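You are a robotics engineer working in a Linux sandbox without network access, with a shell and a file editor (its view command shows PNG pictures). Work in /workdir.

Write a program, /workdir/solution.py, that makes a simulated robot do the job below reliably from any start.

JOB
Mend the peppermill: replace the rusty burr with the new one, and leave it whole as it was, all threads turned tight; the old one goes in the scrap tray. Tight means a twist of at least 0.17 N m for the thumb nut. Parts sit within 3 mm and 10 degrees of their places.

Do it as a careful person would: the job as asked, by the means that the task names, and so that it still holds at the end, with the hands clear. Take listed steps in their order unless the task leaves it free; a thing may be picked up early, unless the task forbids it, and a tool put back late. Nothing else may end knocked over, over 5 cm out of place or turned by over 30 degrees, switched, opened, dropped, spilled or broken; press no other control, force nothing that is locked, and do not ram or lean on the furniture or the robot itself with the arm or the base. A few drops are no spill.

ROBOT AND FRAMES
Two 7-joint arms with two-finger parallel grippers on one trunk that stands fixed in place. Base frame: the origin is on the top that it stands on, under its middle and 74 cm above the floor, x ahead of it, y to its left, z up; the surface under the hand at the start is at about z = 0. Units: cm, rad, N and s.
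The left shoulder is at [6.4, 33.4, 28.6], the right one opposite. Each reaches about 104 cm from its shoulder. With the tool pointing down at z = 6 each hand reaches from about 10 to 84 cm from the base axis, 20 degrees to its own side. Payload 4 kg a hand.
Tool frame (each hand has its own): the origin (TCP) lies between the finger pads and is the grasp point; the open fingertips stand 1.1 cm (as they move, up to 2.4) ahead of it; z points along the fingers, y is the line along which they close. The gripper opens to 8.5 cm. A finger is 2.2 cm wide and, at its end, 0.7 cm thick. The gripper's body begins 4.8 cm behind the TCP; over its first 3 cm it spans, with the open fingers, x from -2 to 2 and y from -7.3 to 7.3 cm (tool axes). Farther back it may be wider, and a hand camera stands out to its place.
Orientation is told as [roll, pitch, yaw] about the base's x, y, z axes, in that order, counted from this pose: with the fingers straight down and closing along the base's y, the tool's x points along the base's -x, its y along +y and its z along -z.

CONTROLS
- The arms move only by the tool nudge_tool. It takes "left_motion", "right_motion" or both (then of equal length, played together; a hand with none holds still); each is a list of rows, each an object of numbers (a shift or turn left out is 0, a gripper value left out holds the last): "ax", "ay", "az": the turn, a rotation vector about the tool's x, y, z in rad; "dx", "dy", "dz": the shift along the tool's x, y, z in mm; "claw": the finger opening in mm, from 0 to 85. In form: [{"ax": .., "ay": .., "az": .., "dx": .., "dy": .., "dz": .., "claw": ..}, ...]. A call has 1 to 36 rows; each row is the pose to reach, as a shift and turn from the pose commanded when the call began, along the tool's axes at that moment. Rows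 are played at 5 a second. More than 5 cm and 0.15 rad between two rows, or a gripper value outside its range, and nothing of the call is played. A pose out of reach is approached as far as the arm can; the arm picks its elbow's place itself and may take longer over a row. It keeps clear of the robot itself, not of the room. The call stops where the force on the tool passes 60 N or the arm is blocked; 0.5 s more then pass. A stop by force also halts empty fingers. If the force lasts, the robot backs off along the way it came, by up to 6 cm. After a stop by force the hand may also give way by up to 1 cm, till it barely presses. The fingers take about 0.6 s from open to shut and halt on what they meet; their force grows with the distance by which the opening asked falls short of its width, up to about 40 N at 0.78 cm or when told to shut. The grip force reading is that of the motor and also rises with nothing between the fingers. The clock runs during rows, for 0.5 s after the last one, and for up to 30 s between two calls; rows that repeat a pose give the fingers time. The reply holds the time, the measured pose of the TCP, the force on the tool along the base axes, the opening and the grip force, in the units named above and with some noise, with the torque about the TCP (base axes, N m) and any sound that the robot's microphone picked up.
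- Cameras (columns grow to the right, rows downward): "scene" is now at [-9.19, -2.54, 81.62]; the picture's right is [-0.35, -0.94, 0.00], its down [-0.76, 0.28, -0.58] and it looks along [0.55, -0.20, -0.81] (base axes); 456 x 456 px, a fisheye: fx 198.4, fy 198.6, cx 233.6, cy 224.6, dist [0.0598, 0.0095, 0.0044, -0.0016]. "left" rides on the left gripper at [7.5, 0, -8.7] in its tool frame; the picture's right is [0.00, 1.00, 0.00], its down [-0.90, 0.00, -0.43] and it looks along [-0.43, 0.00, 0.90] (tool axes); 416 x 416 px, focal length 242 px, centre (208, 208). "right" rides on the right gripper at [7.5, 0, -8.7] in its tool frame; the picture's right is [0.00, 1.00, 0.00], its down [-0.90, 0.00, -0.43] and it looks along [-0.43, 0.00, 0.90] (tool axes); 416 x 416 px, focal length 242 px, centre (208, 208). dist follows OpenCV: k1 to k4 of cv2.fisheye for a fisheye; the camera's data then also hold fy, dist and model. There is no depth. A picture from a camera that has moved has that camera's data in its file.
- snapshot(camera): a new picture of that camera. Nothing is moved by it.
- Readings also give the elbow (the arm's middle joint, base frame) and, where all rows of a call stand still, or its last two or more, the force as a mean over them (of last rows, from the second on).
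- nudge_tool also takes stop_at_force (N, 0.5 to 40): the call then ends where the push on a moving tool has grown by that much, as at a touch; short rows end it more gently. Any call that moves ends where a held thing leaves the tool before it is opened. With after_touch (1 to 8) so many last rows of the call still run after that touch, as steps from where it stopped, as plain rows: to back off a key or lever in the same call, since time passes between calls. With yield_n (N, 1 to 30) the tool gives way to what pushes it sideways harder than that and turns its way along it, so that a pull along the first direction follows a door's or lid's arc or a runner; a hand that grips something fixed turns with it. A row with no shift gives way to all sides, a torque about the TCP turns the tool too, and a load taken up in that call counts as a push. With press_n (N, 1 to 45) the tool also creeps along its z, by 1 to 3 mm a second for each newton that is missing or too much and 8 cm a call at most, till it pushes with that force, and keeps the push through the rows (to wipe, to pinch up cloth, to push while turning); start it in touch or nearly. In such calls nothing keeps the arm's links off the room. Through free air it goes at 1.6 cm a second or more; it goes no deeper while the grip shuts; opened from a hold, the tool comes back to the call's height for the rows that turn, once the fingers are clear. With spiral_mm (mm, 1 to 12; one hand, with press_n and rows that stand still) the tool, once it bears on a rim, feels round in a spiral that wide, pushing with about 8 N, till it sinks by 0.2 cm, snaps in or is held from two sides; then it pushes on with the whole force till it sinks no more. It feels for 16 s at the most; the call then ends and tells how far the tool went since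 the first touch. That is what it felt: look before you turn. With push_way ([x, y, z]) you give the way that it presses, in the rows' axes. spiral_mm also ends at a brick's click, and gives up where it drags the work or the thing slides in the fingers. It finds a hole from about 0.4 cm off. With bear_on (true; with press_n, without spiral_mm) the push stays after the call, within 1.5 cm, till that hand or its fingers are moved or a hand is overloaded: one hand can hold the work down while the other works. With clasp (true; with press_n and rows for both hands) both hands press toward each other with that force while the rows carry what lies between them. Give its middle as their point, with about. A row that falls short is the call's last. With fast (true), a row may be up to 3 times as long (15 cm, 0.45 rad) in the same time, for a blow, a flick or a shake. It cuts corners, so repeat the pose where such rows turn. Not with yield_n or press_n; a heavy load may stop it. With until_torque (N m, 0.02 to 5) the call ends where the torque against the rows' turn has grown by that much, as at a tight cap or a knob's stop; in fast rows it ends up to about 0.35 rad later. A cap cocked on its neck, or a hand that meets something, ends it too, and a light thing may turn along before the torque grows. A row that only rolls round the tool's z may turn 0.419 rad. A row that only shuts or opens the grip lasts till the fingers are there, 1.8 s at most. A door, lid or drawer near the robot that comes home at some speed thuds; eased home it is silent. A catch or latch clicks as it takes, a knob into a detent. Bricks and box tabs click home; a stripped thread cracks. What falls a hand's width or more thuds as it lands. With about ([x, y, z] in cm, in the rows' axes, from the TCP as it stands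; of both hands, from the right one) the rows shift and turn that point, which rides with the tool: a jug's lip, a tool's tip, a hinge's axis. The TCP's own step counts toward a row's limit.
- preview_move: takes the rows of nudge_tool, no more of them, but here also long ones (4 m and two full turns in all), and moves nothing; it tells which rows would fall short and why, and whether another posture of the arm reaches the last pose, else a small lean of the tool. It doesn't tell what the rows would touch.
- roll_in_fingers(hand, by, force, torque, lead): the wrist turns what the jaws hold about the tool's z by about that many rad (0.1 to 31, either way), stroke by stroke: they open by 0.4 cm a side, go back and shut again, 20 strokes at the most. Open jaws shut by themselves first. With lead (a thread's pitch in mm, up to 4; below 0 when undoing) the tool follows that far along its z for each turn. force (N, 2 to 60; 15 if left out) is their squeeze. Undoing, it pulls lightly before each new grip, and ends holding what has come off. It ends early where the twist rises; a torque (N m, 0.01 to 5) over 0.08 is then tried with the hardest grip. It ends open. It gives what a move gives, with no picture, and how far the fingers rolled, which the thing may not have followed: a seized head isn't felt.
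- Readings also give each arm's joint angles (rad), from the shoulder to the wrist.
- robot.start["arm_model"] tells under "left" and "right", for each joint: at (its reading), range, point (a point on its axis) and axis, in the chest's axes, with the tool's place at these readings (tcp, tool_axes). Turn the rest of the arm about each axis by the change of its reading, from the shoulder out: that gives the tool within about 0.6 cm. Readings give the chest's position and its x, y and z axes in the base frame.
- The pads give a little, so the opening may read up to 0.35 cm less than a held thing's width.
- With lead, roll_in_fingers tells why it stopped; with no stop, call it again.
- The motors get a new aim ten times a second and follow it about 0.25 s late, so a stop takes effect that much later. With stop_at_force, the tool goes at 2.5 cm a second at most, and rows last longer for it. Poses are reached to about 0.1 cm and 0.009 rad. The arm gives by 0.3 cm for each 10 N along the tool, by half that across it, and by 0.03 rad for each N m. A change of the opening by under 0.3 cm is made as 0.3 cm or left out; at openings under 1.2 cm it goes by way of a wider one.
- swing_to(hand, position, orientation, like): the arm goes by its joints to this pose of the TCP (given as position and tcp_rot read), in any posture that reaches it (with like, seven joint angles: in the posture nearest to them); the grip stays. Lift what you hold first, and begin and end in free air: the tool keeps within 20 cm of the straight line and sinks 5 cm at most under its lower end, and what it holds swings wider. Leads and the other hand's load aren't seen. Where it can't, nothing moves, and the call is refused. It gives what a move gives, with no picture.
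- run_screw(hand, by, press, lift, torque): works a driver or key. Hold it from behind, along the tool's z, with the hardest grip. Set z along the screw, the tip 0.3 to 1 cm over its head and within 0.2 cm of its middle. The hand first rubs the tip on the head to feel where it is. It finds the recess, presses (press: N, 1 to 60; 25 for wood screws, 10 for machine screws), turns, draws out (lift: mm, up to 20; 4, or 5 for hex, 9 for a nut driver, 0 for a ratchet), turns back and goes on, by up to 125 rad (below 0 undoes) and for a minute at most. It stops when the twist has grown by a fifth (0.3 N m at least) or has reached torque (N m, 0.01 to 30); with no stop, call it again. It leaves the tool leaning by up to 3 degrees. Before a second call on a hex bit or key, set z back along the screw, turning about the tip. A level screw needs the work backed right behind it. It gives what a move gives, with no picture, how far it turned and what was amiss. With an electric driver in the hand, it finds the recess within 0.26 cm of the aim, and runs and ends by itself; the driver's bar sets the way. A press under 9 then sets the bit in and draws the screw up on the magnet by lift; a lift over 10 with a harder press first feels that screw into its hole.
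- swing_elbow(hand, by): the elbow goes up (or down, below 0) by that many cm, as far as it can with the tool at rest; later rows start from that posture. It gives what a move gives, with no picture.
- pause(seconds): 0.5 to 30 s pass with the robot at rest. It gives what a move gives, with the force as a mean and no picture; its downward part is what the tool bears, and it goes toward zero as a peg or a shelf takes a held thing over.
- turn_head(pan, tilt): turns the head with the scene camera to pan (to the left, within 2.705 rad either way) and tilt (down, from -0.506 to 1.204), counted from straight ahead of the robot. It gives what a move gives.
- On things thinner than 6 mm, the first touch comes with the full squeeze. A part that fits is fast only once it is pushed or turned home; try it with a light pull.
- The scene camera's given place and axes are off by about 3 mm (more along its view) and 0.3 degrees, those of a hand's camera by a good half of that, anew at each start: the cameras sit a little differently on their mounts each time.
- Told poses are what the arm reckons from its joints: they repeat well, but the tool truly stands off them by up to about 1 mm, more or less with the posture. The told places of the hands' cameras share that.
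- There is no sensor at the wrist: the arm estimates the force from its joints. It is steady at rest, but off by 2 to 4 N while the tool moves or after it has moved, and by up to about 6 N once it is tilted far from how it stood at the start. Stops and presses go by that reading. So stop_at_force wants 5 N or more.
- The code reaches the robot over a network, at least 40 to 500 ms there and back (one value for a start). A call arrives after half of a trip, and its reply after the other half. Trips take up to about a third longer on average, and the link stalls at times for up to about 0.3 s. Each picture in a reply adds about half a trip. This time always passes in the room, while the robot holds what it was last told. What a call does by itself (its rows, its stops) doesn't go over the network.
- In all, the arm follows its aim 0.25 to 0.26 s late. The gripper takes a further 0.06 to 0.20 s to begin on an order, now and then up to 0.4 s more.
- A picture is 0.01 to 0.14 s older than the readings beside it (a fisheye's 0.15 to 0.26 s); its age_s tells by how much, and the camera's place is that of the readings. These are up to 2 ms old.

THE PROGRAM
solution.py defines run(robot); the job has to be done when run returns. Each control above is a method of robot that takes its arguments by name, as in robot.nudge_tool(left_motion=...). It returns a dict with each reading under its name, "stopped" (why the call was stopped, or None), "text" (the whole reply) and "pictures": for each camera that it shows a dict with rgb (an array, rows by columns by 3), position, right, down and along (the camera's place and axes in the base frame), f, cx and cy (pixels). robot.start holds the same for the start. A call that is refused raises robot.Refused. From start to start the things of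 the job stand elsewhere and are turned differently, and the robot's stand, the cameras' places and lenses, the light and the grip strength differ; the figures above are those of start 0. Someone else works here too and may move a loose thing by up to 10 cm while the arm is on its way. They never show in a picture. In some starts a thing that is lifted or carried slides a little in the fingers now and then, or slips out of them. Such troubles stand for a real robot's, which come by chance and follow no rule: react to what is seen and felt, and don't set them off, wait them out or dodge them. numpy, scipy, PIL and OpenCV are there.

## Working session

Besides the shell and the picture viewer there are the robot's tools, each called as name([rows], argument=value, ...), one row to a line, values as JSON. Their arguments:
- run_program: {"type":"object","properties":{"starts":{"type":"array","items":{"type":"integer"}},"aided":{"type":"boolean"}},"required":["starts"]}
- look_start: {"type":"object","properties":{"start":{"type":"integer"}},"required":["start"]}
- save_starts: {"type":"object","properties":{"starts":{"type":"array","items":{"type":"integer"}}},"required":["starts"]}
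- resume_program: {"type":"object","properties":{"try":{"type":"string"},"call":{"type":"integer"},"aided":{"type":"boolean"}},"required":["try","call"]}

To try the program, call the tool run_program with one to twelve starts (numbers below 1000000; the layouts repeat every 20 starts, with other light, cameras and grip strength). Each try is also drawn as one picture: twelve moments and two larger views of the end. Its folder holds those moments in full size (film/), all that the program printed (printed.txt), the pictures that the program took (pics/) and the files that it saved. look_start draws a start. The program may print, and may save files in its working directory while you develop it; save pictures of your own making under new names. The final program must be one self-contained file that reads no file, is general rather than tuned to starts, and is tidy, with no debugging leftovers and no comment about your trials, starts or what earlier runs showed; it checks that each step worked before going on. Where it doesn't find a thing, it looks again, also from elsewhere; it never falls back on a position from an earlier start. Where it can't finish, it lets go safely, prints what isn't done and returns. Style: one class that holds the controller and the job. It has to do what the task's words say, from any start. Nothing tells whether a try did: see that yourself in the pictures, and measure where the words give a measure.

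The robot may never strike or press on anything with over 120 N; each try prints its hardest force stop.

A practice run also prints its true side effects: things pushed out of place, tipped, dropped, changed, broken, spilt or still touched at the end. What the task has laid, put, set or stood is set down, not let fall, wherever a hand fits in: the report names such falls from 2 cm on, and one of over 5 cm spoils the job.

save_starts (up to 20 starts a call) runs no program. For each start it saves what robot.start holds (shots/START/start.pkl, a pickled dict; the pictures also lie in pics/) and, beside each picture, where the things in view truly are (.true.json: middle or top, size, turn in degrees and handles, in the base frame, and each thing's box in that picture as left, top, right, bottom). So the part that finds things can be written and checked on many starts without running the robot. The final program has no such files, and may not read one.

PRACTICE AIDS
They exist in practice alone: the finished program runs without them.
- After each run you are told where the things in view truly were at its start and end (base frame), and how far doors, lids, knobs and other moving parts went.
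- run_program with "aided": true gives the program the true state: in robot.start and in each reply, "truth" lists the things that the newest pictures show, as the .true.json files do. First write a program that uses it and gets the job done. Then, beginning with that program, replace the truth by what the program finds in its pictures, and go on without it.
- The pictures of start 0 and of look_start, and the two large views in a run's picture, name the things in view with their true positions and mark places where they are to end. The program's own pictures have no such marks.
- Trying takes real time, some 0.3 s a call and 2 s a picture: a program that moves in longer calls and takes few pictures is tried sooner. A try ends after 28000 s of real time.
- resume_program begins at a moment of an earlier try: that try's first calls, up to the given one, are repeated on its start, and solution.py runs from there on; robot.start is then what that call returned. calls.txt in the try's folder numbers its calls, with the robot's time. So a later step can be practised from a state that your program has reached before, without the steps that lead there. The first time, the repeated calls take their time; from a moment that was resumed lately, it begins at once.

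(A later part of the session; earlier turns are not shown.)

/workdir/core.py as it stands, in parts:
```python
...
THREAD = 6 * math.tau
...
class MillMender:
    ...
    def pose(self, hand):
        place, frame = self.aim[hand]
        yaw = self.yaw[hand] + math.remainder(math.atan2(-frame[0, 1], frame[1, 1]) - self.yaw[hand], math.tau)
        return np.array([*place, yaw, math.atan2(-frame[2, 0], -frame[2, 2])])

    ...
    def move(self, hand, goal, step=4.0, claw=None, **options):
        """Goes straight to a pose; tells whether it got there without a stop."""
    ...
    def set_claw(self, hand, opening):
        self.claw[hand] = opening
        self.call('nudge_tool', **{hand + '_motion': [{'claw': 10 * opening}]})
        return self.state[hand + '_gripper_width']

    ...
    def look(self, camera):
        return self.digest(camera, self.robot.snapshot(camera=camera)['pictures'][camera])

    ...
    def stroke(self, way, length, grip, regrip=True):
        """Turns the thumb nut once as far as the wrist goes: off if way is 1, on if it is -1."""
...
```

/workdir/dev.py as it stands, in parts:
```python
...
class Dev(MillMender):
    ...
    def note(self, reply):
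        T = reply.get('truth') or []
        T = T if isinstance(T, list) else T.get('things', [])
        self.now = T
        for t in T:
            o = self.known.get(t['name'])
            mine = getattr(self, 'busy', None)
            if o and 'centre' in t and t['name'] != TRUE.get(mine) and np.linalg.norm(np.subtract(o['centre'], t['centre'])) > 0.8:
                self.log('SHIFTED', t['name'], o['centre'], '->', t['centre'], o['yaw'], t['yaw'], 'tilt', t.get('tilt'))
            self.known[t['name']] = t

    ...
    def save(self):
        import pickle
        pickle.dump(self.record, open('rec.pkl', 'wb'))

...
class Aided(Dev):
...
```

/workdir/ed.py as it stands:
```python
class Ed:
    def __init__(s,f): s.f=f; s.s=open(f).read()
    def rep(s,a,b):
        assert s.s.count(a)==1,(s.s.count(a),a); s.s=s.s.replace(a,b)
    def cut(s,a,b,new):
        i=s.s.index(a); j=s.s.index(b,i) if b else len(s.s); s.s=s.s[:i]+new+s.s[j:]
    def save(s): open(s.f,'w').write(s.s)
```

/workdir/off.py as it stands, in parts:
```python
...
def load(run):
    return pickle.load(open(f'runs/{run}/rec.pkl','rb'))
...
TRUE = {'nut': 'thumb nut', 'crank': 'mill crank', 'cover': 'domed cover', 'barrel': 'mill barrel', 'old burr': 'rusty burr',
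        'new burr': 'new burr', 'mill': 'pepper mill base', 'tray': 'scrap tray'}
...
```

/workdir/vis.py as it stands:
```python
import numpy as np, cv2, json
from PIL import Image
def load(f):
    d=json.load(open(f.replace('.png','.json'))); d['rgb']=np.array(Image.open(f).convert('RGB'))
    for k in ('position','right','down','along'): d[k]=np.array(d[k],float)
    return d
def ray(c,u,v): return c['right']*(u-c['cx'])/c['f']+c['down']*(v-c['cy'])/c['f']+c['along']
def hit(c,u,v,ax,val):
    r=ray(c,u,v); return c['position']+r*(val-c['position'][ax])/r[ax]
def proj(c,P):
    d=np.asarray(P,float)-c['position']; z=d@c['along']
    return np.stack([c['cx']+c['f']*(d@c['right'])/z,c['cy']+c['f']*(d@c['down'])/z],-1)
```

run_program(starts=[21,25,38,29], aided=true)

```text
start 21: the program ran to its end; ended at 586 s after 308 calls; force stops 0; side effects: none; picture: runs/019_start21/film.png
truly, at the start (base frame, cm): new burr middle [45.1, 45.2, 1.4], turned -71.0 degrees; mill barrel middle [55.0, 36.0, 12.0], turned -180.0 degrees; domed cover middle [55.0, 36.0, 16.9], turned -180.0 degrees; mill crank middle [51.3, 36.0, 20.4], turned -180.0 degrees; mill scrap top [32.2, 34.6, 0.4], turned -34.0 degrees; leaflet middle [29.0, 10.9, 13.3], turned 0.0 degrees; white pizza box right lid wing middle [44.2, -10.4, 0.2], turned to 0.0 degrees (shut 90.0, open 0.0); meat pide middle [19.5, -7.5, 2.1], turned 2.0 degrees; scrap tray middle [32.2, 34.6, 1.1], turned -34.0 degrees; white pizza box right back ear middle [56.2, -9.4, 0.2], turned to 0.0 degrees (shut 90.0, open 0.0); spinach pide middle [19.5, -15.0, 2.1], turned -2.0 degrees; pepper mill base middle [55.0, 36.0, 10.3], turned -180.0 degrees; baking board middle [19.5, -15.0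, 0.6], turned 0.0 degrees; white pizza box lid flap middle [33.5, -21.0, 0.2], turned to 0.0 degrees (shut 90.0, open 0.0); white pizza box lid middle [44.6, -21.0, 0.2], turned to 0.0 degrees (shut 90.0, open 0.0)
truly, at the end (base frame, cm): mill barrel middle [55.0, 36.0, 12.0], turned -179.0 degrees; domed cover middle [55.0, 36.0, 16.9], turned 180.0 degrees; mill crank middle [51.3, 36.2, 20.3], turned 177.0 degrees; thumb nut middle [55.0, 36.0, 20.8], turned 176.0 degrees; rusty burr middle [32.2, 34.5, 1.8], turned -135.0 degrees; mill scrap top [32.2, 34.6, 0.4], turned -34.0 degrees; scrap tray middle [32.2, 34.6, 1.1], turned -34.0 degrees
truly, parts that move: white pizza box right lid wing turns from 90 (shut) to 0 (open) degrees: 0 at the start, 0 to 0 on the way, 0 at the end; white pizza box right back ear turns from 90 (shut) to 0 (open) degrees: 0 at the start, 0 to 0 on the way, 0 at the end; white pizza box lid flap turns from 90 (shut) to 0 (open) degrees: 0 at the start, 0 to 0 on the way, 0 at the end; white pizza box lid turns from 90 (shut) to 0 (open) degrees: 0 at the start, 0 to 0 on the way, 0 at the end; white pizza box back wall turns from 90 (shut) to 0 (open) degrees: -0 at the start, -0 to -0 on the way, -0 at the end; white pizza box left lid wing turns from 90 (shut) to 0 (open) degrees: 0 at the start, 0 to 0 on the way, 0 at the end; white pizza box left back ear turns from 90 (shut) to 0 (open) degrees: 0 at the start, 0 to 0 on the way, 0 at the end; white pizza box left side turns from 90 (shut) to 0 (open) degrees: 0 at the start, 0 to 0 on the way, 0 at the end
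done
real 653

start 25: the program ran to its end; ended at 513 s after 320 calls; force stops 0; side effects: none; picture: runs/019_start25/film.png
truly, at the start (base frame, cm): new burr middle [68.6, -7.9, 1.4], turned -82.0 degrees; mill barrel middle [55.0, -16.0, 12.0], turned 0.0 degrees; domed cover middle [55.0, -16.0, 16.9], turned 0.0 degrees; mill crank middle [58.7, -16.0, 20.4], turned 0.0 degrees; thumb nut middle [55.0, -16.0, 20.8], turned 0.0 degrees; mill scrap top [89.1, -12.9, 0.4], turned -29.0 degrees; leaflet middle [32.9, 5.7, 13.3], turned 6.0 degrees
truly, at the end (base frame, cm): mill barrel middle [55.0, -16.2, 12.0], turned 0.0 degrees; domed cover middle [55.0, -16.2, 16.9], turned 1.0 degrees; mill crank middle [58.7, -16.6, 20.3], turned -8.0 degrees; mill scrap top [89.2, -12.9, 0.4], turned -29.0 degrees; white pizza box left front ear middle [29.6, 52.5, 0.2], turned to -0.0 degrees (shut 90.0, open 0.0); white pizza box front wall middle [29.8, 41.0, 0.2], turned to -0.0 degrees (shut 90.0, open 0.0); white pizza box wall top middle [27.0, 41.0, 0.2], turned to -0.0 degrees (shut 90.0, open 0.0); white pizza box inner wall middle [24.3, 41.0, 0.2], turned to 0.0 degrees (shut 90.0, open 0.0); white pizza box left side middle [41.8, 52.6, 0.2], turned to 0.0 degrees (shut 90.0, open 0.0); white pizza box middle [41.8, 41.0, 0.2], turned -90.0 degrees; white pizza box right front ear middle [29.6, 29.4, 0.2], turned to -0.0 degrees (shut 90.0, open 0.0)
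truly, parts that move: white pizza box right side turns from 90 (shut) to 0 (open) degrees: 0 at the start, 0 to 0 on the way, 0 at the end; white pizza box right back ear turns from 90 (shut) to 0 (open) degrees: 0 at the start, 0 to 0 on the way, 0 at the end; white pizza box right front ear turns from 90 (shut) to 0 (open) degrees: -0 at the start, -0 to -0 on the way, -0 at the end; white pizza box back wall turns from 90 (shut) to 0 (open) degrees: -0 at the start, -0 to -0 on the way, -0 at the end; white pizza box right lid wing turns from 90 (shut) to 0 (open) degrees: 0 at the start, 0 to 0 on the way, 0 at the end; white pizza box lid turns from 90 (shut) to 0 (open) degrees: 0 at the start, 0 to 0 on the way, 0 at the end; white pizza box left back ear turns from 90 (shut) to 0 (open) degrees: 0 at the start, 0 to 0 on the way, 0 at the end; white pizza box front wall turns from 90 (shut) to 0 (open) degrees: -0 at the start, -0 to -0 on the way, -0 at the end
done
real 623

start 38: the program crashed; ended at 0 s after 0 calls; force stops 0; side effects: none; picture: runs/019_start38/film.png
truly, at the start (base frame, cm): new burr middle [2.5, -21.7, 1.4], turned -130.0 degrees; mill barrel middle [14.0, 5.0, 12.0], turned -90.0 degrees; domed cover middle [14.0, 5.0, 16.9], turned -90.0 degrees; mill crank middle [14.0, 1.3, 20.4], turned -90.0 degrees; thumb nut middle [14.0, 5.0, 20.8], turned -90.0 degrees; mill scrap top [19.8, -9.6, 0.4], turned -50.0 degrees; leaflet middle [39.1, -21.0, 13.3], turned 90.0 degrees; leaflet middle [37.2, 25.5, 13.3], turned -74.0 degrees; scrap tray middle [19.8, -9.6, 1.1], turned -50.0 degrees
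truly, at the end (base frame, cm): new burr middle [2.5, -21.7, 1.4], turned -130.0 degrees; mill barrel middle [14.0, 5.0, 12.0], turned -90.0 degrees; domed cover middle [14.0, 5.0, 16.9], turned -90.0 degrees; mill crank middle [14.0, 1.3, 20.4], turned -90.0 degrees; thumb nut middle [14.0, 5.0, 20.8], turned -90.0 degrees; mill scrap top [19.8, -9.6, 0.4], turned -50.0 degrees; leaflet middle [39.1, -21.0, 13.3], turned 90.0 degrees; leaflet middle [37.2, 25.5, 13.3], turned -74.0 degrees; scrap tray middle [19.8, -9.6, 1.1], turned -50.0 degrees
Traceback (most recent call last):
  File "solution.py", line 924, in run
    m = Aided(robot)
  File "solution.py", line 767, in __init__
    self.note(robot.start)
    ~~~~~~~~~^^^^^^^^^^^^^
  File "solution.py", line 778, in note
    self.log('SHIFTED', t['name'], o['centre'], '->', t['centre'], o['yaw'], t['yaw'], 'tilt', t.get('tilt'))
    ~~~~~~~~^^^^^^^^^^^^^^^^^^^^^^^^^^^^^^^^^^^^^^^^^^^^^^^^^^^^^^^^^^^^^^^^^^^^^^^^^^^^^^^^^^^^^^^^^^^^^^^^^
  File "solution.py", line 782, in log
    print('%6.1f' % self.state['t'], *words, file=self.file, flush=True)
                    ^^^^^^^^^^
AttributeError: 'Aided' object has no attribute 'state'. Did you mean: 'save'?

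start 29: the program ran to its end; ended at 535 s after 320 calls; force stops 0; side effects: none; picture: runs/019_start29/film.png
truly, at the start (base frame, cm): new burr middle [22.3, 42.7, 1.4], turned -37.0 degrees; mill barrel middle [55.0, 36.0, 12.0], turned 180.0 degrees; domed cover middle [55.0, 36.0, 16.9], turned 180.0 degrees; mill crank middle [51.3, 36.0, 20.4], turned 180.0 degrees; thumb nut middle [55.0, 36.0, 20.8], turned -180.0 degrees; mill scrap top [31.4, 37.9, 0.4], turned -178.0 degrees; leaflet middle [29.0, 10.9, 13.3], turned 0.0 degrees; white pizza box right lid wing middle [44.2, -10.4, 0.2], turned to 0.0 degrees (shut 90.0, open 0.0); pepper mill base middle [55.0, 36.0, 10.3], turned 180.0 degrees; meat pide middle [19.5, -7.5, 2.1], turned 2.0 degrees; scrap tray middle [31.4, 37.9, 1.1], turned -178.0 degrees; white pizza box right back ear middle [56.1, -9.5, 0.2], turned to 0.0 degrees (shut 90.0, open 0.0); spinach pide middle [19.5, -15.0, 2.1], turned -2.0 degrees; baking board middle [19.5, -15.0, 0.6], turned 0.0 degrees; white pizza box lid flap middle [33.4, -21.0, 0.2], turned to 0.0 degrees (shut 90.0, open 0.0)
truly, at the end (base frame, cm): mill barrel middle [55.0, 36.1, 12.0], turned -180.0 degrees; domed cover middle [55.0, 36.0, 16.9], turned -180.0 degrees; mill crank middle [51.3, 36.2, 20.3], turned 178.0 degrees; thumb nut middle [55.0, 36.0, 20.8], turned 127.0 degrees; rusty burr middle [31.4, 37.9, 1.8], turned 135.0 degrees; mill scrap top [31.4, 37.9, 0.4], turned -178.0 degrees; scrap tray middle [31.4, 37.9, 1.1], turned -178.0 degrees
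truly, parts that move: white pizza box right lid wing turns from 90 (shut) to 0 (open) degrees: 0 at the start, 0 to 0 on the way, 0 at the end; white pizza box right back ear turns from 90 (shut) to 0 (open) degrees: 0 at the start, 0 to 0 on the way, 0 at the end; white pizza box lid flap turns from 90 (shut) to 0 (open) degrees: 0 at the start, 0 to 0 on the way, 0 at the end; white pizza box lid turns from 90 (shut) to 0 (open) degrees: 0 at the start, 0 to 0 on the way, 0 at the end; white pizza box back wall turns from 90 (shut) to 0 (open) degrees: -0 at the start, -0 to -0 on the way, -0 at the end; white pizza box left lid wing turns from 90 (shut) to 0 (open) degrees: 0 at the start, 0 to 0 on the way, 0 at the end; white pizza box left back ear turns from 90 (shut) to 0 (open) degrees: 0 at the start, 0 to 0 on the way, 0 at the end; white pizza box left side turns from 90 (shut) to 0 (open) degrees: 0 at the start, 0 to 0 on the way, 0 at the end
done
real 632
```

```bash
cd /workdir && for s in 25 21 29; do echo == $s; grep -n "TIGHT\|SHIFTED [^l]\|LOST\|MOVED\|MOUNT" runs/019_start$s/log.txt | cut -c1-150; grep -c refused runs/019_start$s/log.txt; done; tail -n 50 runs/019_start25/log.txt | cut -c1-250 | grep -v "w 3.5" | tail -n 32; python3 - <<'EOF'
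from off import *
for r in load('019_start25')[-7:]:
    print(r['tag'],[(t['name'][-6:],t['centre'],t['yaw'],t['tilt']) for t in r['truth'] if t['name'] in TRUE.values() and 'burr' not in t['name'] and 'tray' not in t['name']])
EOF
```

```text
== 25
236: 194.3 LOST barrel
351: 273.3 MOUNT new burr 0.18
387: 299.1 MOUNT barrel 0.01
427: 342.2 MOUNT cover -0.03
463: 362.0 MOUNT crank 0.02
503: 389.6 MOUNT nut -0.06
506: 389.6 TIGHT from 136.0 [55.0, -16.0, 21.4]
608: 495.4 TIGHT 85.0 [55.0, -16.1, 20.8]
614: 506.5 TIGHT 81.0 [55.0, -16.1, 20.8]
0
== 21
329: 329.4 MOUNT new burr 0.05
381: 362.7 MOUNT barrel 0.01
415: 390.5 MOUNT cover -0.11
449: 418.4 MOUNT crank -0.06
483: 443.4 MOUNT nut -0.18
486: 443.4 TIGHT from -112.0 [55.0, 36.0, 21.4]
588: 565.1 TIGHT -173.0 [55.0, 36.0, 20.8]
594: 577.4 TIGHT 176.0 [55.0, 36.0, 20.8]
0
== 29
303: 278.4 MOUNT new burr -0.05
338: 305.1 MOUNT barrel -0.08
372: 330.4 MOUNT cover 0.25
413: 365.2 MOUNT crank 0.02
435: 379.5 LOST nut
460: 400.0 MOUNT nut -0.01
463: 400.0 TIGHT from -157.0 [55.0, 36.0, 21.4]
565: 516.1 TIGHT 130.0 [55.0, 36.0, 20.8]
571: 527.7 TIGHT 127.0 [55.0, 36.0, 20.8]
0
 469.8 SHIFTED leaflet [32.9, 5.7, 13.3] -> [81.0, 9.1, 13.3] 6.0 180.0 tilt 0
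 469.8   . nudge r  [55.01, -16.19, 22.05] [0.002, -0.009, 1.067] F [0.0, 1.3, 0.9] w 2.45 q [1.0, 0.9, 1.4, 1.4, -0.9, 1.6, -1.7] e [25.0, -5.0, 54.0]  [in hand [-0.16, 0.08, 0.12] tilt 0]
 470.8 SHIFTED leaflet [81.0, 9.1, 13.3] -> [32.9, 5.7, 13.3] 180.0 6.0 tilt 0
 470.8 SHIFTED leaflet [32.9, 5.7, 13.3] -> [81.0, 9.1, 13.3] 6.0 180.0 tilt 0
 470.8   . nudge r  [54.97, -16.28, 21.85] [0.0, 0.0, 1.067] F [-0.8, 2.1, -2.3] w 3.6 q [1.0, 0.9, 1.4, 1.4, -0.9, 1.6, -1.7] e [26.0, -5.0, 54.0]  [in hand [-0.28, 0.09, -0.08] tilt 0]
 474.0 SHIFTED leaflet [81.0, 9.1, 13.3] -> [32.9, 5.7, 13.3] 180.0 6.0 tilt 0
 474.0 SHIFTED leaflet [32.9, 5.7, 13.3] -> [81.0, 9.1, 13.3] 6.0 180.0 tilt 0
 474.0   . nudge r  [54.99, -16.26, 21.83] [0.002, 0.002, -1.618] F [0.0, 0.3, -1.9] w 3.6 q [-0.3, 0.9, -1.3, 1.4, 0.9, 1.5, 0.6] e [38.0, -43.0, 55.0]  [in hand [0.05, 0.03, -0.1] tilt 0]
 495.4 SHIFTED leaflet [81.0, 9.1, 13.3] -> [32.9, 5.7, 13.3] 180.0 6.0 tilt 0
 495.4 SHIFTED leaflet [32.9, 5.7, 13.3] -> [81.0, 9.1, 13.3] 6.0 180.0 tilt 0
 495.4   . roll_ r {'by': 10.0, 'force': 20.0, 'lead': 1.0, 'torque': 0.33} [55.01, -16.08, 22.01] [-0.001, -0.002, 1.805] F [1.7, 0.0, -2.7] w 3.69 q [0.1, 0.6, -0.4, 1.4, 0.3, 1.2, -1.9] e [30.0, -32.0, 63.0] the twist at the wrist rose to the torq
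 495.4 SHIFTED leaflet [81.0, 9.1, 13.3] -> [32.9, 5.7, 13.3] 180.0 6.0 tilt 0
 495.4 SHIFTED leaflet [32.9, 5.7, 13.3] -> [81.0, 9.1, 13.3] 6.0 180.0 tilt 0
 495.4 TIGHT 85.0 [55.0, -16.1, 20.8]
 506.5 SHIFTED leaflet [81.0, 9.1, 13.3] -> [32.9, 5.7, 13.3] 180.0 6.0 tilt 0
 506.5 SHIFTED leaflet [32.9, 5.7, 13.3] -> [81.0, 9.1, 13.3] 6.0 180.0 tilt 0
 506.5 SHIFTED leaflet [81.0, 9.1, 13.3] -> [32.9, 5.7, 13.3] 180.0 6.0 tilt 0
 506.5 SHIFTED leaflet [32.9, 5.7, 13.3] -> [81.0, 9.1, 13.3] 6.0 180.0 tilt 0
 506.5 TIGHT 81.0 [55.0, -16.1, 20.8]
 507.6 SHIFTED leaflet [81.0, 9.1, 13.3] -> [32.9, 5.7, 13.3] 180.0 6.0 tilt 0
 507.6 SHIFTED leaflet [32.9, 5.7, 13.3] -> [81.0, 9.1, 13.3] 6.0 180.0 tilt 0
 507.6   . nudge r  [55.02, -16.07, 21.96] [-0.002, -0.002, 1.686] F [0.1, 2.5, -3.6] w 4.15 q [0.1, 0.6, -0.4, 1.4, 0.2, 1.2, -2.0] e [29.0, -31.0, 64.0]  
 508.9 SHIFTED leaflet [81.0, 9.1, 13.3] -> [32.9, 5.7, 13.3] 180.0 6.0 tilt 0
 508.9 SHIFTED leaflet [32.9, 5.7, 13.3] -> [81.0, 9.1, 13.3] 6.0 180.0 tilt 0
 508.9   . nudge r  [55.03, -16.11, 25.47] [-0.003, -0.002, 1.686] F [1.0, 1.3, -2.5] w 4.15 q [0.1, 0.6, -0.4, 1.3, 0.2, 1.3, -1.9] e [28.0, -31.0, 64.0]  
 510.2 SHIFTED leaflet [81.0, 9.1, 13.3] -> [32.9, 5.7, 13.3] 180.0 6.0 tilt 0
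 510.2 SHIFTED leaflet [32.9, 5.7, 13.3] -> [81.0, 9.1, 13.3] 6.0 180.0 tilt 0
 510.2   . nudge r  [55.0, -16.04, 28.48] [0.0, 0.0, 1.686] F [-0.1, 0.8, -2.2] w 8.53 q [0.1, 0.6, -0.4, 1.2, 0.2, 1.4, -1.9] e [28.0, -31.0, 64.0]  
 510.2 SHIFTED leaflet [81.0, 9.1, 13.3] -> [32.9, 5.7, 13.3] 180.0 6.0 tilt 0
 510.2 SHIFTED leaflet [32.9, 5.7, 13.3] -> [81.0, 9.1, 13.3] 6.0 180.0 tilt 0
 510.2 SPOT nut [ 55.   -16.1   19.7    1.41] was [ 55.06 -16.17  19.74  -0.28] tilt 0 mill [ 55.  -16.1   0.    0. ]
 513.3   . nudge r  [29.97, -48.0, 39.98] [-0.004, -0.002, 1.571] F [-0.9, 0.8, -2.5] w 8.53 q [-0.6, -0.1, 0.0, 1.6, -0.0, 1.6, -1.0] e [3.0, -32.0, 70.0]  
spot nut [('barrel', [55.0, -16.0, 12.0], 0.0, 0), (' cover', [55.0, -16.1, 16.9], 2.0, 0), (' crank', [58.8, -16.0, 20.1], 1.0, 5), ('mb nut', [37.9, -29.0, 1.1], -2.0, 0), ('l base', [55.0, -16.0, 10.3], 0.0, 0)]
spot nut [('barrel', [55.0, -16.0, 12.0], 0.0, 0), (' cover', [55.0, -16.1, 16.9], 2.0, 0), (' crank', [58.8, -16.0, 20.1], 1.0, 5), ('mb nut', [37.9, -29.0, 1.1], -2.0, 0), ('l base', [55.0, -16.0, 10.3], 0.0, 0)]
over mill nut [('barrel', [55.0, -16.0, 12.0], 0.0, 0), (' cover', [55.0, -16.1, 16.9], 2.0, 0), (' crank', [58.8, -16.0, 20.1], 1.0, 5), ('mb nut', [55.0, -16.1, 24.5], 136.0, 1), ('l base', [55.0, -16.0, 10.3], 0.0, 0)]
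touch [('barrel', [55.0, -16.1, 12.0], 0.0, 0), (' cover', [55.0, -16.1, 16.9], 2.0, 0), (' crank', [58.8, -16.0, 20.1], 1.0, 5), ('mb nut', [55.0, -16.0, 21.4], 136.0, 0), ('l base', [55.0, -16.0, 10.3], 1.0, 0)]
tight [('barrel', [55.0, -16.2, 12.0], 0.0, 0), (' cover', [55.0, -16.2, 16.9], 1.0, 0), (' crank', [58.7, -16.6, 20.3], -8.0, 0), ('mb nut', [55.0, -16.1, 20.8], 85.0, 0), ('l base', [55.0, -16.1, 10.3], 0.0, 0)]
tight [('barrel', [55.0, -16.2, 12.0], 0.0, 0), (' cover', [55.0, -16.2, 16.9], 1.0, 0), (' crank', [58.7, -16.6, 20.3], -8.0, 0), ('mb nut', [55.0, -16.1, 20.8], 81.0, 0), ('l base', [55.0, -16.1, 10.3], 0.0, 0)]
spot nut [('barrel', [55.0, -16.2, 12.0], 0.0, 0), (' cover', [55.0, -16.2, 16.9], 1.0, 0), (' crank', [58.7, -16.6, 20.3], -8.0, 0), ('mb nut', [55.0, -16.1, 20.8], 81.0, 0), ('l base', [55.0, -16.1, 10.3], 0.0, 0)]
```

```bash
cd /workdir && python3 - <<'EOF'
from ed import Ed
e=Ed('dev.py')
e.rep("if o and 'centre' in t and t['name'] != TRUE.get(mine)","if o and hasattr(self, 'state') and t['name'] in TRUE.values() and t['name'] != TRUE.get(mine)")
e.save()
EOF
grep -n " 389.6 \| 389.7 " runs/019_start25/calls.txt; grep -v SHIFTED runs/019_start25/log.txt | grep -A14 "OVER mill" | tail -n 15 | cut -c1-220;  grep -v SHIFTED runs/019_start25/log.txt | grep -B8 -A12 "LOST" | cut -c1-220;  grep -v SHIFTED runs/019_start29/log.txt | grep -B4 -A6 "LOST" | cut -c1-220
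```

```text
277:277 389.6 s nudge_tool
278:278 389.6 s snapshot
 386.8 OVER mill [in hand [0.04, -0.03, -0.27] tilt 1]
 387.9   . nudge r  [54.92, -16.19, 23.79] [-0.003, -0.002, -1.971] F [1.3, 0.8, -1.6] w 2.45 q [0.1, 0.6, -0.4, 1.3, 0.2, 1.3, 0.7] e [29.0, -32.0, 64.0]  [in hand [0.01, 0.08, -0.04] tilt 1]
 389.6   . nudge r {'stop_at_force': 5} [54.96, -16.09, 22.47] [-0.003, -0.002, -1.971] F [0.8, 0.0, -3.5] w 2.45 q [0.1, 0.6, -0.4, 1.3, 0.2, 1.2, 0.7] e [30.0, -31.0, 63.0]  5 (right hand): TOUCH [in hand [-0.01, 0.04,
 389.6 MOUNT nut -0.06
 389.6 TIGHT from 136.0 [55.0, -16.0, 21.4]
 390.9   . nudge r  [54.96, -16.09, 22.46] [-0.003, 0.0, -1.971] F [1.9, 1.9, -4.1] w 2.45 q [0.1, 0.6, -0.4, 1.3, 0.2, 1.2, 0.7] e [30.0, -32.0, 63.0]  [in hand [-0.01, 0.04, -0.07] tilt 0]
 394.3   . nudge r  [55.07, -15.98, 22.43] [-0.002, -0.003, 1.066] F [3.0, 5.2, -5.0] w 2.45 q [1.0, 0.9, 1.3, 1.4, -0.8, 1.5, -1.8] e [25.0, -7.0, 56.0]  [in hand [0.04, 0.04, -0.0] tilt 0]
 395.7   . nudge r  [55.08, -15.96, 22.43] [0.0, -0.004, 1.063] F [0.2, 0.6, -1.9] w 3.56 q [1.0, 0.9, 1.3, 1.4, -0.8, 1.5, -1.8] e [25.0, -7.0, 56.0]  [in hand [-0.03, 0.08, -0.0] tilt 0]
 400.2   . nudge r  [54.95, -16.22, 22.4] [0.001, 0.005, -0.415] F [0.5, 2.0, -2.6] w 3.56 q [-0.3, 0.9, -1.3, 1.3, 0.9, 1.5, 1.8] e [38.0, -43.0, 54.0]  [in hand [-0.08, 0.25, -0.03] tilt 0]
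 401.4   . nudge r  [55.0, -16.03, 22.44] [0.002, 0.006, -0.414] F [1.7, 4.7, -2.7] w 2.45 q [-0.3, 0.9, -1.3, 1.3, 0.9, 1.5, 1.8] e [38.0, -42.0, 54.0]  [in hand [-0.11, 0.05, 0.01] tilt 0]
 405.7   . nudge r  [55.01, -16.06, 22.34] [0.002, 0.001, 1.072] F [1.2, 2.7, -2.9] w 2.45 q [1.0, 0.9, 1.4, 1.4, -0.9, 1.5, -1.7] e [25.0, -6.0, 55.0]  [in hand [-0.16, 0.06, -0.09] tilt 0]
 406.6   . nudge r  [54.95, -16.19, 22.37] [0.002, 0.001, 1.072] F [0.2, 0.5, -3.6] w 3.6 q [1.0, 0.9, 1.4, 1.4, -0.9, 1.5, -1.7] e [25.0, -6.0, 55.0]  [in hand [-0.3, 0.07, -0.06] tilt 0]
 411.1   . nudge r  [54.97, -16.23, 22.4] [0.002, 0.004, -0.414] F [1.3, 1.7, -1.8] w 3.6 q [-0.3, 0.9, -1.3, 1.3, 0.9, 1.5, 1.8] e [38.0, -43.0, 54.0]  [in hand [-0.05, 0.25, -0.03] tilt 0]
 412.2   . nudge r  [55.02, -16.06, 22.38] [0.005, 0.002, -0.412] F [4.4, 5.7, -1.8] w 2.45 q [-0.3, 0.9, -1.3, 1.3, 0.9, 1.5, 1.8] e [38.0, -42.0, 54.0]  [in hand [-0.07, 0.07, -0.05] tilt 0]
 416.7   . nudge r  [55.02, -16.05, 22.28] [0.0, -0.002, 1.065] F [3.7, 3.4, -1.9] w 2.45 q [1.0, 0.9, 1.4, 1.4, -0.9, 1.5, -1.7] e [25.0, -6.0, 55.0]  [in hand [-0.05, 0.02, -0.05] tilt 0]
 184.0 SPOT cover [ 54.4  -32.5    0.     0.47] was [ 5.446e+01 -3.243e+01 -2.000e-02  3.900e-01] tilt 0 mill [ 55. -16.   0.   0.]
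 184.0 TRANSFER barrel table
 186.3   . nudge r  [54.92, -16.03, 27.09] [0.0, -0.007, -1.567] F [1.5, 0.2, -1.3] w 8.53 q [0.0, 0.6, -0.5, 1.2, 0.3, 1.4, 1.0] e [29.0, -33.0, 64.0]  
 186.3 SPOT barrel [ 55. -16.   8.   0.] was [ 55. -16.   8.   0.] tilt 0 mill [ 55. -16.   0.   0.]
 188.2   . nudge r  [55.02, -16.05, 19.17] [-0.002, -0.005, -1.567] F [-1.0, 0.8, -2.1] w 7.44 q [0.0, 0.7, -0.5, 1.4, 0.3, 1.2, 1.0] e [31.0, -32.0, 62.0]  
 190.2   . nudge r {'stop_at_force': 9} [55.03, -16.0, 16.34] [0.0, -0.005, -1.569] F [0.9, 1.6, 0.3] w 7.44 q [0.1, 0.7, -0.5, 1.4, 0.3, 1.1, 1.0] e [32.0, -32.0, 61.0]  
 191.8   . nudge r  [55.02, -16.0, 16.46] [0.004, 0.002, -1.567] F [-0.3, 2.2, 1.9] w 5.39 q [0.0, 0.7, -0.5, 1.5, 0.3, 1.1, 1.0] e [32.0, -32.0, 62.0]  
 194.3   . nudge r  [54.94, -15.99, 24.37] [0.0, 0.001, -1.567] F [1.1, 1.1, -3.4] w 0.0 q [0.0, 0.6, -0.5, 1.3, 0.3, 1.3, 1.0] e [30.0, -33.0, 64.0]  9 (right hand): the held thing left the tool [in hand [-0.03, 0.16, 7
 194.3 LOST barrel
 195.8   . nudge r  [54.93, -16.01, 24.37] [0.0, 0.001, -1.567] F [1.3, 1.2, -3.4] w 8.53 q [0.0, 0.6, -0.5, 1.3, 0.3, 1.3, 1.0] e [30.0, -33.0, 64.0]  
 197.4   . pause r {'seconds': 1} [54.93, -16.0, 24.37] [0.0, 0.001, -1.567] F [1.3, 1.3, -3.4] w 8.53 q [0.0, 0.6, -0.5, 1.3, 0.3, 1.3, 1.0] e [30.0, -33.0, 64.0]  
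 197.4 SPOT barrel [ 5.51e+01 -1.60e+01  8.00e+00 -2.00e-02] was [ 55. -16.   8.   0.] tilt 0 mill [ 55. -16.   0.   0.]
 198.8   . nudge r  [55.13, -16.01, 27.11] [0.0, 0.003, -1.587] F [0.4, -0.5, -1.4] w 8.53 q [0.0, 0.6, -0.5, 1.2, 0.3, 1.4, 1.0] e [29.0, -33.0, 64.0]  
 198.8 SPOT barrel [ 5.51e+01 -1.60e+01  8.00e+00 -2.00e-02] was [ 5.51e+01 -1.60e+01  8.00e+00 -2.00e-02] tilt 0 mill [ 55. -16.   0.   0.]
 200.7   . nudge r  [55.08, -16.04, 19.19] [-0.002, 0.002, -1.585] F [0.9, 1.8, -1.6] w 7.44 q [0.0, 0.6, -0.5, 1.4, 0.3, 1.2, 1.0] e [31.0, -32.0, 62.0]  
 202.7   . nudge r {'stop_at_force': 9} [55.1, -16.02, 16.4] [0.0, 0.001, -1.587] F [0.7, -0.4, -0.8] w 7.44 q [0.1, 0.7, -0.5, 1.4, 0.3, 1.1, 1.0] e [32.0, -32.0, 62.0]  
 204.3   . nudge r  [55.08, -16.02, 16.43] [0.002, 0.001, -1.587] F [0.8, -0.3, -1.1] w 5.39 q [0.1, 0.7, -0.5, 1.4, 0.3, 1.1, 1.0] e [32.0, -32.0, 62.0]  
 208.1   . nudge r  [55.06, -16.01, 31.59] [0.002, 0.004, -1.585] F [1.0, 0.7, -4.3] w 5.39 q [0.1, 0.6, -0.5, 1.1, 0.3, 1.5, 1.0] e [28.0, -32.0, 64.0]  [in hand [-0.04, 0.02, -0.04] tilt 0]
 209.4   . nudge r  [46.92, -15.87, 31.57] [0.002, 0.004, -1.587] F [1.4, 1.9, -5.4] w 5.39 q [0.0, 0.4, -0.5, 1.4, 0.2, 1.4, 1.0] e [21.0, -33.0, 68.0]  [in hand [-0.08, -0.04, 0.04] tilt 0]
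 211.2   . nudge r  [38.77, -15.59, 12.48] [0.0, 0.0, -2.356] F [0.3, 0.3, -3.4] w 5.39 q [0.2, 0.4, -0.3, 2.0, 0.2, 0.7, 0.1] e [23.0, -29.0, 67.0]  [in hand [-0.08, -0.04, 0.05] tilt 0]
 211.2 OVER table [in hand [-0.08, -0.04, 0.05] tilt 0]
 374.6   . nudge l  [50.73, 50.45, 5.34] [-0.002, 0.001, -1.92] F [-0.6, 0.3, 0.6] w 4.25 q [-0.1, 0.7, 0.4, 1.7, -0.4, 0.7, -0.5] e [34.0, 38.0, 60.0]  
 376.7   . nudge l {'stop_at_force': 9} [50.77, 50.46, 2.48] [-0.002, 0.0, -1.92] F [-1.3, -1.4, 1.0] w 4.25 q [-0.2, 0.8, 0.3, 1.7, -0.4, 0.7, -0.5] e [36.0, 38.0, 58.0]  
 377.9   . nudge l  [50.79, 50.46, 2.51] [0.0, 0.001, -1.92] F [-1.1, -1.6, 0.9] w 2.48 q [-0.2, 0.8, 0.3, 1.7, -0.4, 0.7, -0.5] e [36.0, 38.0, 58.0]  
 379.5   . nudge l  [50.76, 50.47, 6.53] [-0.002, 0.001, -1.92] F [-1.3, -0.4, -0.8] w 1.49 q [-0.1, 0.7, 0.4, 1.7, -0.3, 0.8, -0.5] e [33.0, 37.0, 60.0]  [in hand [-0.01, 0.04, 4.03] tilt 0]
 379.5 LOST nut
 380.1   . nudge l  [50.76, 50.49, 6.6] [-0.002, 0.001, -1.92] F [-1.5, -0.5, -0.5] w 0.0 q [-0.1, 0.7, 0.4, 1.7, -0.3, 0.8, -0.5] e [33.0, 37.0, 60.0]  1 (left hand): the held thing left the tool 
 381.7   . nudge l  [50.77, 50.5, 6.61] [0.0, 0.001, -1.92] F [-1.4, -0.7, -0.9] w 8.49 q [-0.1, 0.7, 0.4, 1.7, -0.3, 0.8, -0.5] e [33.0, 37.0, 60.0]  
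 383.4   . pause r {'seconds': 1} [29.97, -48.03, 39.95] [0.002, 0.0, -3.136] F [-0.8, 0.6, 0.8] w 8.53 q [0.5, -0.2, 0.9, 1.7, 0.1, 1.6, 0.4] e [0.0, -37.0, 70.0]  
 383.4 SPOT nut [50.8  50.5   0.   -2.74] was [50.8  50.5   0.   -2.71] tilt 0 mill [55.   36.    0.   -3.14]
 385.3   . nudge l  [50.78, 50.55, 8.77] [-0.002, 0.002, -1.953] F [-0.5, -0.6, -0.8] w 8.49 q [-0.1, 0.7, 0.4, 1.7, -0.3, 0.8, -0.5] e [32.0, 37.0, 61.0]  
 385.3 SPOT nut [50.8  50.5   0.   -2.74] was [50.8  50.5   0.   -2.74] tilt 0 mill [55.   36.    0.   -3.14]
```

```bash
cd /workdir && cat > ex2.py <<'EOF'


def run(robot):
    m = Aided(robot)
    h = m.hand = 'right'
    def show(tag):
        s = m.state
        m.look(h)
        k = m.known
        print(tag, round(s['t']), s[h+'_position'], 'F', s[h+'_ft_force'], 'nut', k['thumb nut']['centre'], k['thumb nut']['yaw'], 'crank', k['mill crank']['centre'], k['mill crank']['yaw'], k['mill crank']['tilt'], 'base', k['pepper mill base']['centre'][:2], k['pepper mill base']['yaw'], round(m.engaged,1))
    show('start')
    m.set_claw(h, 3.6)
    p = m.pose(h); p[:2] = [55.0, -16.02]
    m.move(h, p)
    m.engaged = 0
    while m.engaged < THREAD - 2.5:
        m.stroke(-1, THREAD - 1.5 - m.engaged, 2.1)
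        show('stroke')
    for k in range(7):
        m.stroke(-1, 0.35, 0)
        show('small')
EOF
cat core.py dev.py ex2.py > solution.py
```

```text
(no output)
```

resume_program(try="019_start25", call=277, aided=true)

```text
start 25: the program ran to its end; ended at 501 s after 78 calls; force stops 0; side effects: mill crank is still touched; mill nut is still touched; picture: runs/020_start25/film.png
truly, at the start (base frame, cm): new burr middle [68.6, -7.9, 1.4], turned -82.0 degrees; mill barrel middle [55.0, -16.0, 12.0], turned 0.0 degrees; domed cover middle [55.0, -16.0, 16.9], turned 0.0 degrees; mill crank middle [58.7, -16.0, 20.4], turned 0.0 degrees; thumb nut middle [55.0, -16.0, 20.8], turned 0.0 degrees; mill scrap top [89.1, -12.9, 0.4], turned -29.0 degrees; leaflet middle [32.9, 5.7, 13.3], turned 6.0 degrees
truly, at the end (base frame, cm): new burr middle [55.0, -16.1, 10.1], turned -45.0 degrees; mill barrel middle [55.0, -16.1, 12.0], turned 0.0 degrees; domed cover middle [55.0, -16.1, 16.9], turned 2.0 degrees; mill crank middle [58.6, -16.8, 20.3], turned -12.0 degrees; thumb nut middle [55.0, -16.1, 20.8], turned 124.0 degrees; rusty burr middle [89.1, -13.0, 1.8], turned -89.0 degrees; mill scrap top [89.2, -12.9, 0.4], turned -29.0 degrees; pepper mill base middle [55.0, -16.1, 10.3], turned 0.0 degrees; leaflet middle [32.9, 5.7, 13.3], turned 6.0 degrees; leaflet middle [81.0, 9.1, 13.3], turned 180.0 degrees; white pizza box left front ear middle [29.6, 52.5, 0.2], turned to -0.0 degrees (shut 90.0, open 0.0); scrap tray middle [89.2, -12.9, 1.1], turned -29.0 degrees; white pizza box front wall middle [29.8, 41.0, 0.2], turned to -0.0 degrees (shut 90.0, open 0.0); white pizza box wall top middle [27.0, 41.0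, 0.2], turned to -0.0 degrees (shut 90.0, open 0.0); white pizza box inner wall middle [24.3, 41.0, 0.2], turned to 0.0 degrees (shut 90.0, open 0.0); white pizza box left side middle [41.8, 52.6, 0.2], turned to 0.0 degrees (shut 90.0, open 0.0)
truly, parts that move: white pizza box right side turns from 90 (shut) to 0 (open) degrees: 0 at the start, 0 to 0 on the way, 0 at the end; white pizza box right back ear turns from 90 (shut) to 0 (open) degrees: 0 at the start, 0 to 0 on the way, 0 at the end; white pizza box right front ear turns from 90 (shut) to 0 (open) degrees: -0 at the start, -0 to -0 on the way, -0 at the end; white pizza box back wall turns from 90 (shut) to 0 (open) degrees: -0 at the start, -0 to -0 on the way, -0 at the end; white pizza box right lid wing turns from 90 (shut) to 0 (open) degrees: 0 at the start, 0 to 0 on the way, 0 at the end; white pizza box lid turns from 90 (shut) to 0 (open) degrees: 0 at the start, 0 to 0 on the way, 0 at the end; white pizza box left back ear turns from 90 (shut) to 0 (open) degrees: 0 at the start, 0 to 0 on the way, 0 at the end; white pizza box front wall turns from 90 (shut) to 0 (open) degrees: -0 at the start, -0 to -0 on the way, -0 at the end
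start 390 [54.96, -16.13, 22.47] F [0.8, 0.0, -3.5] nut [55.0, -16.0, 21.4] 136.0 crank [58.8, -16.0, 20.1] 1.0 5 base [55.0, -16.0] 1.0 37.7
stroke 400 [54.99, -16.05, 22.42] F [-0.3, 1.6, -1.5] nut [55.0, -16.0, 21.3] -138.0 crank [58.8, -16.0, 20.1] 1.0 5 base [55.0, -16.0] 1.0 4.8
stroke 411 [55.01, -16.03, 22.35] F [3.3, 2.1, -1.6] nut [55.0, -16.0, 21.2] -50.0 crank [58.8, -16.0, 20.1] 1.0 5 base [55.0, -16.0] 0.0 9.6
stroke 422 [54.96, -16.08, 22.25] F [2.6, 0.8, -3.0] nut [55.0, -16.0, 21.2] 40.0 crank [58.8, -16.0, 20.1] 0.0 5 base [55.0, -16.0] 0.0 14.4
stroke 434 [54.99, -16.03, 22.17] F [2.2, 2.6, -2.6] nut [55.0, -16.0, 21.1] 129.0 crank [58.8, -16.1, 20.1] 1.0 5 base [55.0, -16.0] 0.0 19.2
stroke 444 [54.99, -16.02, 22.11] F [2.4, 0.7, -2.8] nut [55.0, -16.0, 21.0] -141.0 crank [58.8, -15.9, 20.1] 1.0 5 base [55.0, -16.0] 0.0 24.0
stroke 456 [54.98, -16.07, 22.05] F [0.2, -0.8, 1.2] nut [55.0, -16.1, 20.9] -50.0 crank [58.8, -16.2, 20.2] -2.0 3 base [55.0, -16.1] 0.0 28.8
stroke 467 [54.96, -16.11, 22.07] F [0.9, 2.2, 0.2] nut [55.0, -16.1, 20.9] 42.0 crank [58.8, -16.3, 20.2] -4.0 2 base [55.0, -16.1] 0.0 33.6
stroke 474 [54.99, -16.06, 22.05] F [-1.1, 0.6, 1.4] nut [55.0, -16.1, 20.8] -103.0 crank [58.7, -16.3, 20.3] -4.0 2 base [55.0, -16.1] 1.0 36.2
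small 478 [54.97, -16.12, 21.87] F [-0.3, 0.0, -3.7] nut [55.0, -16.1, 20.8] -123.0 crank [58.7, -16.7, 20.3] -10.0 1 base [55.0, -16.1] 1.0 36.5
small 482 [54.97, -16.11, 21.85] F [0.5, 0.1, -1.1] nut [55.0, -16.1, 20.8] -142.0 crank [58.6, -16.9, 20.3] -13.0 1 base [55.0, -16.1] 0.0 36.9
small 485 [54.96, -16.14, 21.85] F [0.8, 0.9, -1.0] nut [55.0, -16.1, 20.8] -162.0 crank [58.7, -16.7, 20.3] -10.0 1 base [55.0, -16.1] 0.0 37.2
small 489 [55.01, -16.09, 21.82] F [-0.2, 0.9, -1.7] nut [55.0, -16.1, 20.8] 178.0 crank [58.6, -16.9, 20.3] -13.0 0 base [55.0, -16.1] 0.0 37.6
small 493 [54.99, -16.12, 21.82] F [1.0, 0.1, -3.0] nut [55.0, -16.1, 20.8] 158.0 crank [58.7, -16.8, 20.3] -11.0 0 base [55.0, -16.1] 0.0 37.9
small 497 [55.0, -16.1, 21.82] F [0.6, -0.2, -3.7] nut [55.0, -16.1, 20.8] 138.0 crank [58.6, -16.8, 20.3] -12.0 0 base [55.0, -16.1] 0.0 38.3
small 501 [54.98, -16.1, 21.75] F [1.3, 1.4, -2.8] nut [55.0, -16.1, 20.8] 124.0 crank [58.6, -16.8, 20.3] -12.0 0 base [55.0, -16.1] 0.0 38.6
```

```bash
cd /workdir && grep -n "MOD" -A12 ov.py | head -30; python3 - <<'EOF'
from ed import Ed
e=Ed('ex2.py')
e.rep("p[:2] = [55.0, -16.02]","p[:3] = [55.0, -16.02, 20.3 + 2.85]")
e.rep("""    for k in range(7):
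        m.stroke(-1, 0.35, 0)
        show('small')
""","""    for k in range(11):
        m.stroke(-1, 0.3, 0)
        show('small')
""")
e.save()
EOF
cat core.py dev.py ex2.py > solution.py
```

```text
6:MOD={'nut':[lathe([(1.25,0),(1.25,1.2),(1.1,1.65),(0.7,2.02),(0.1,2.2)])],
7- 'cover':[lathe([(2.1,0),(2.8,0.6),(2.8,1.2),(2.45,1.9),(1.7,2.6),(0.6,3.0)]),ring(0.55,3.0)],
8- 'barrel':[lathe([(2.65,0),(2.65,8)]),ring(2.65,8),ring(2.15,8)],
9- 'burr':[lathe([(1.7,0),(1.7,0.7),(0.95,2.7)]),ring(0.95,2.7),ring(0.5,2.7)],
10- 'crank':[box(-0.95,0.95,0.95,0,1.2),box(0.95,7.9,0.55,0.5,1.0),lathe([(0.45,1.0),(0.85,2.2),(0.8,3.0),(0.45,3.7)])+[7.5,0,0],box(-0.4,0.4,0.4,1.2,1.2)],
11- 'base':[box(-6,6,6,0,1.6),box(-6,6,6,1.6,1.6),ring(3.9,1.8),ring(2.65,8),ring(2.15,8.7),lathe([(0.4,8.7),(0.4,18.5)]),lathe([(0.3,19.7),(0.3,20.6)])]}
12-def tile(f,name,p,yaw=0,size=None,off=(0,0,0),S=600):
13-    c=load(f); y=np.radians(yaw); R=np.array([[np.cos(y),-np.sin(y),0],[np.sin(y),np.cos(y),0],[0,0,1]])
14-    c['position']=c['position']+off[0]*c['right']+off[1]*c['down']+off[2]*c['along']
15:    U=[proj(c,m@R.T+p) for m in MOD[name]]; A=np.vstack(U); mid=(A.min(0)+A.max(0))/2; s=size or (A.max(0)-A.min(0)).max()*1.3
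16-    k=S/s; M=np.array([[k,0,S/2-k*(mid[0]-0.5)],[0,k,S/2-k*(mid[1]-0.5)]])
17-    im=cv2.warpAffine(c['rgb'],M,(S,S),flags=cv2.INTER_CUBIC); im=(255*(im/255.)**0.7).astype(np.uint8)
18-    for u in U:
19-        h=cv2.convexHull(((u-mid)*k+S/2).astype(np.float32)); cv2.polylines(im,[(h*16).astype(np.int32)],True,(0,255,255),1,cv2.LINE_AA,4)
20-    return im
21-def sheet(T,cols,out='v/a.png'):
22-    while len(T)%cols: T.append(T[0]*0)
23-    Image.fromarray(np.vstack([np.hstack(T[i:i+cols]) for i in range(0,len(T),cols)])).save(out)
24-if __name__=='__main__':
25-    P6='runs/006_start0/pics/%03d_right.png';P7='runs/007_start0/pics/%03d_right.png'
26-    o=(0.12,0,0)
27-    sheet([tile(P6%26,'nut',[40.07,-34,0],off=o),tile(P6%63,'nut',[40.07,-34,0],off=o),tile(P6%44,'crank',[50.28,-34.9,0],off=o),
```

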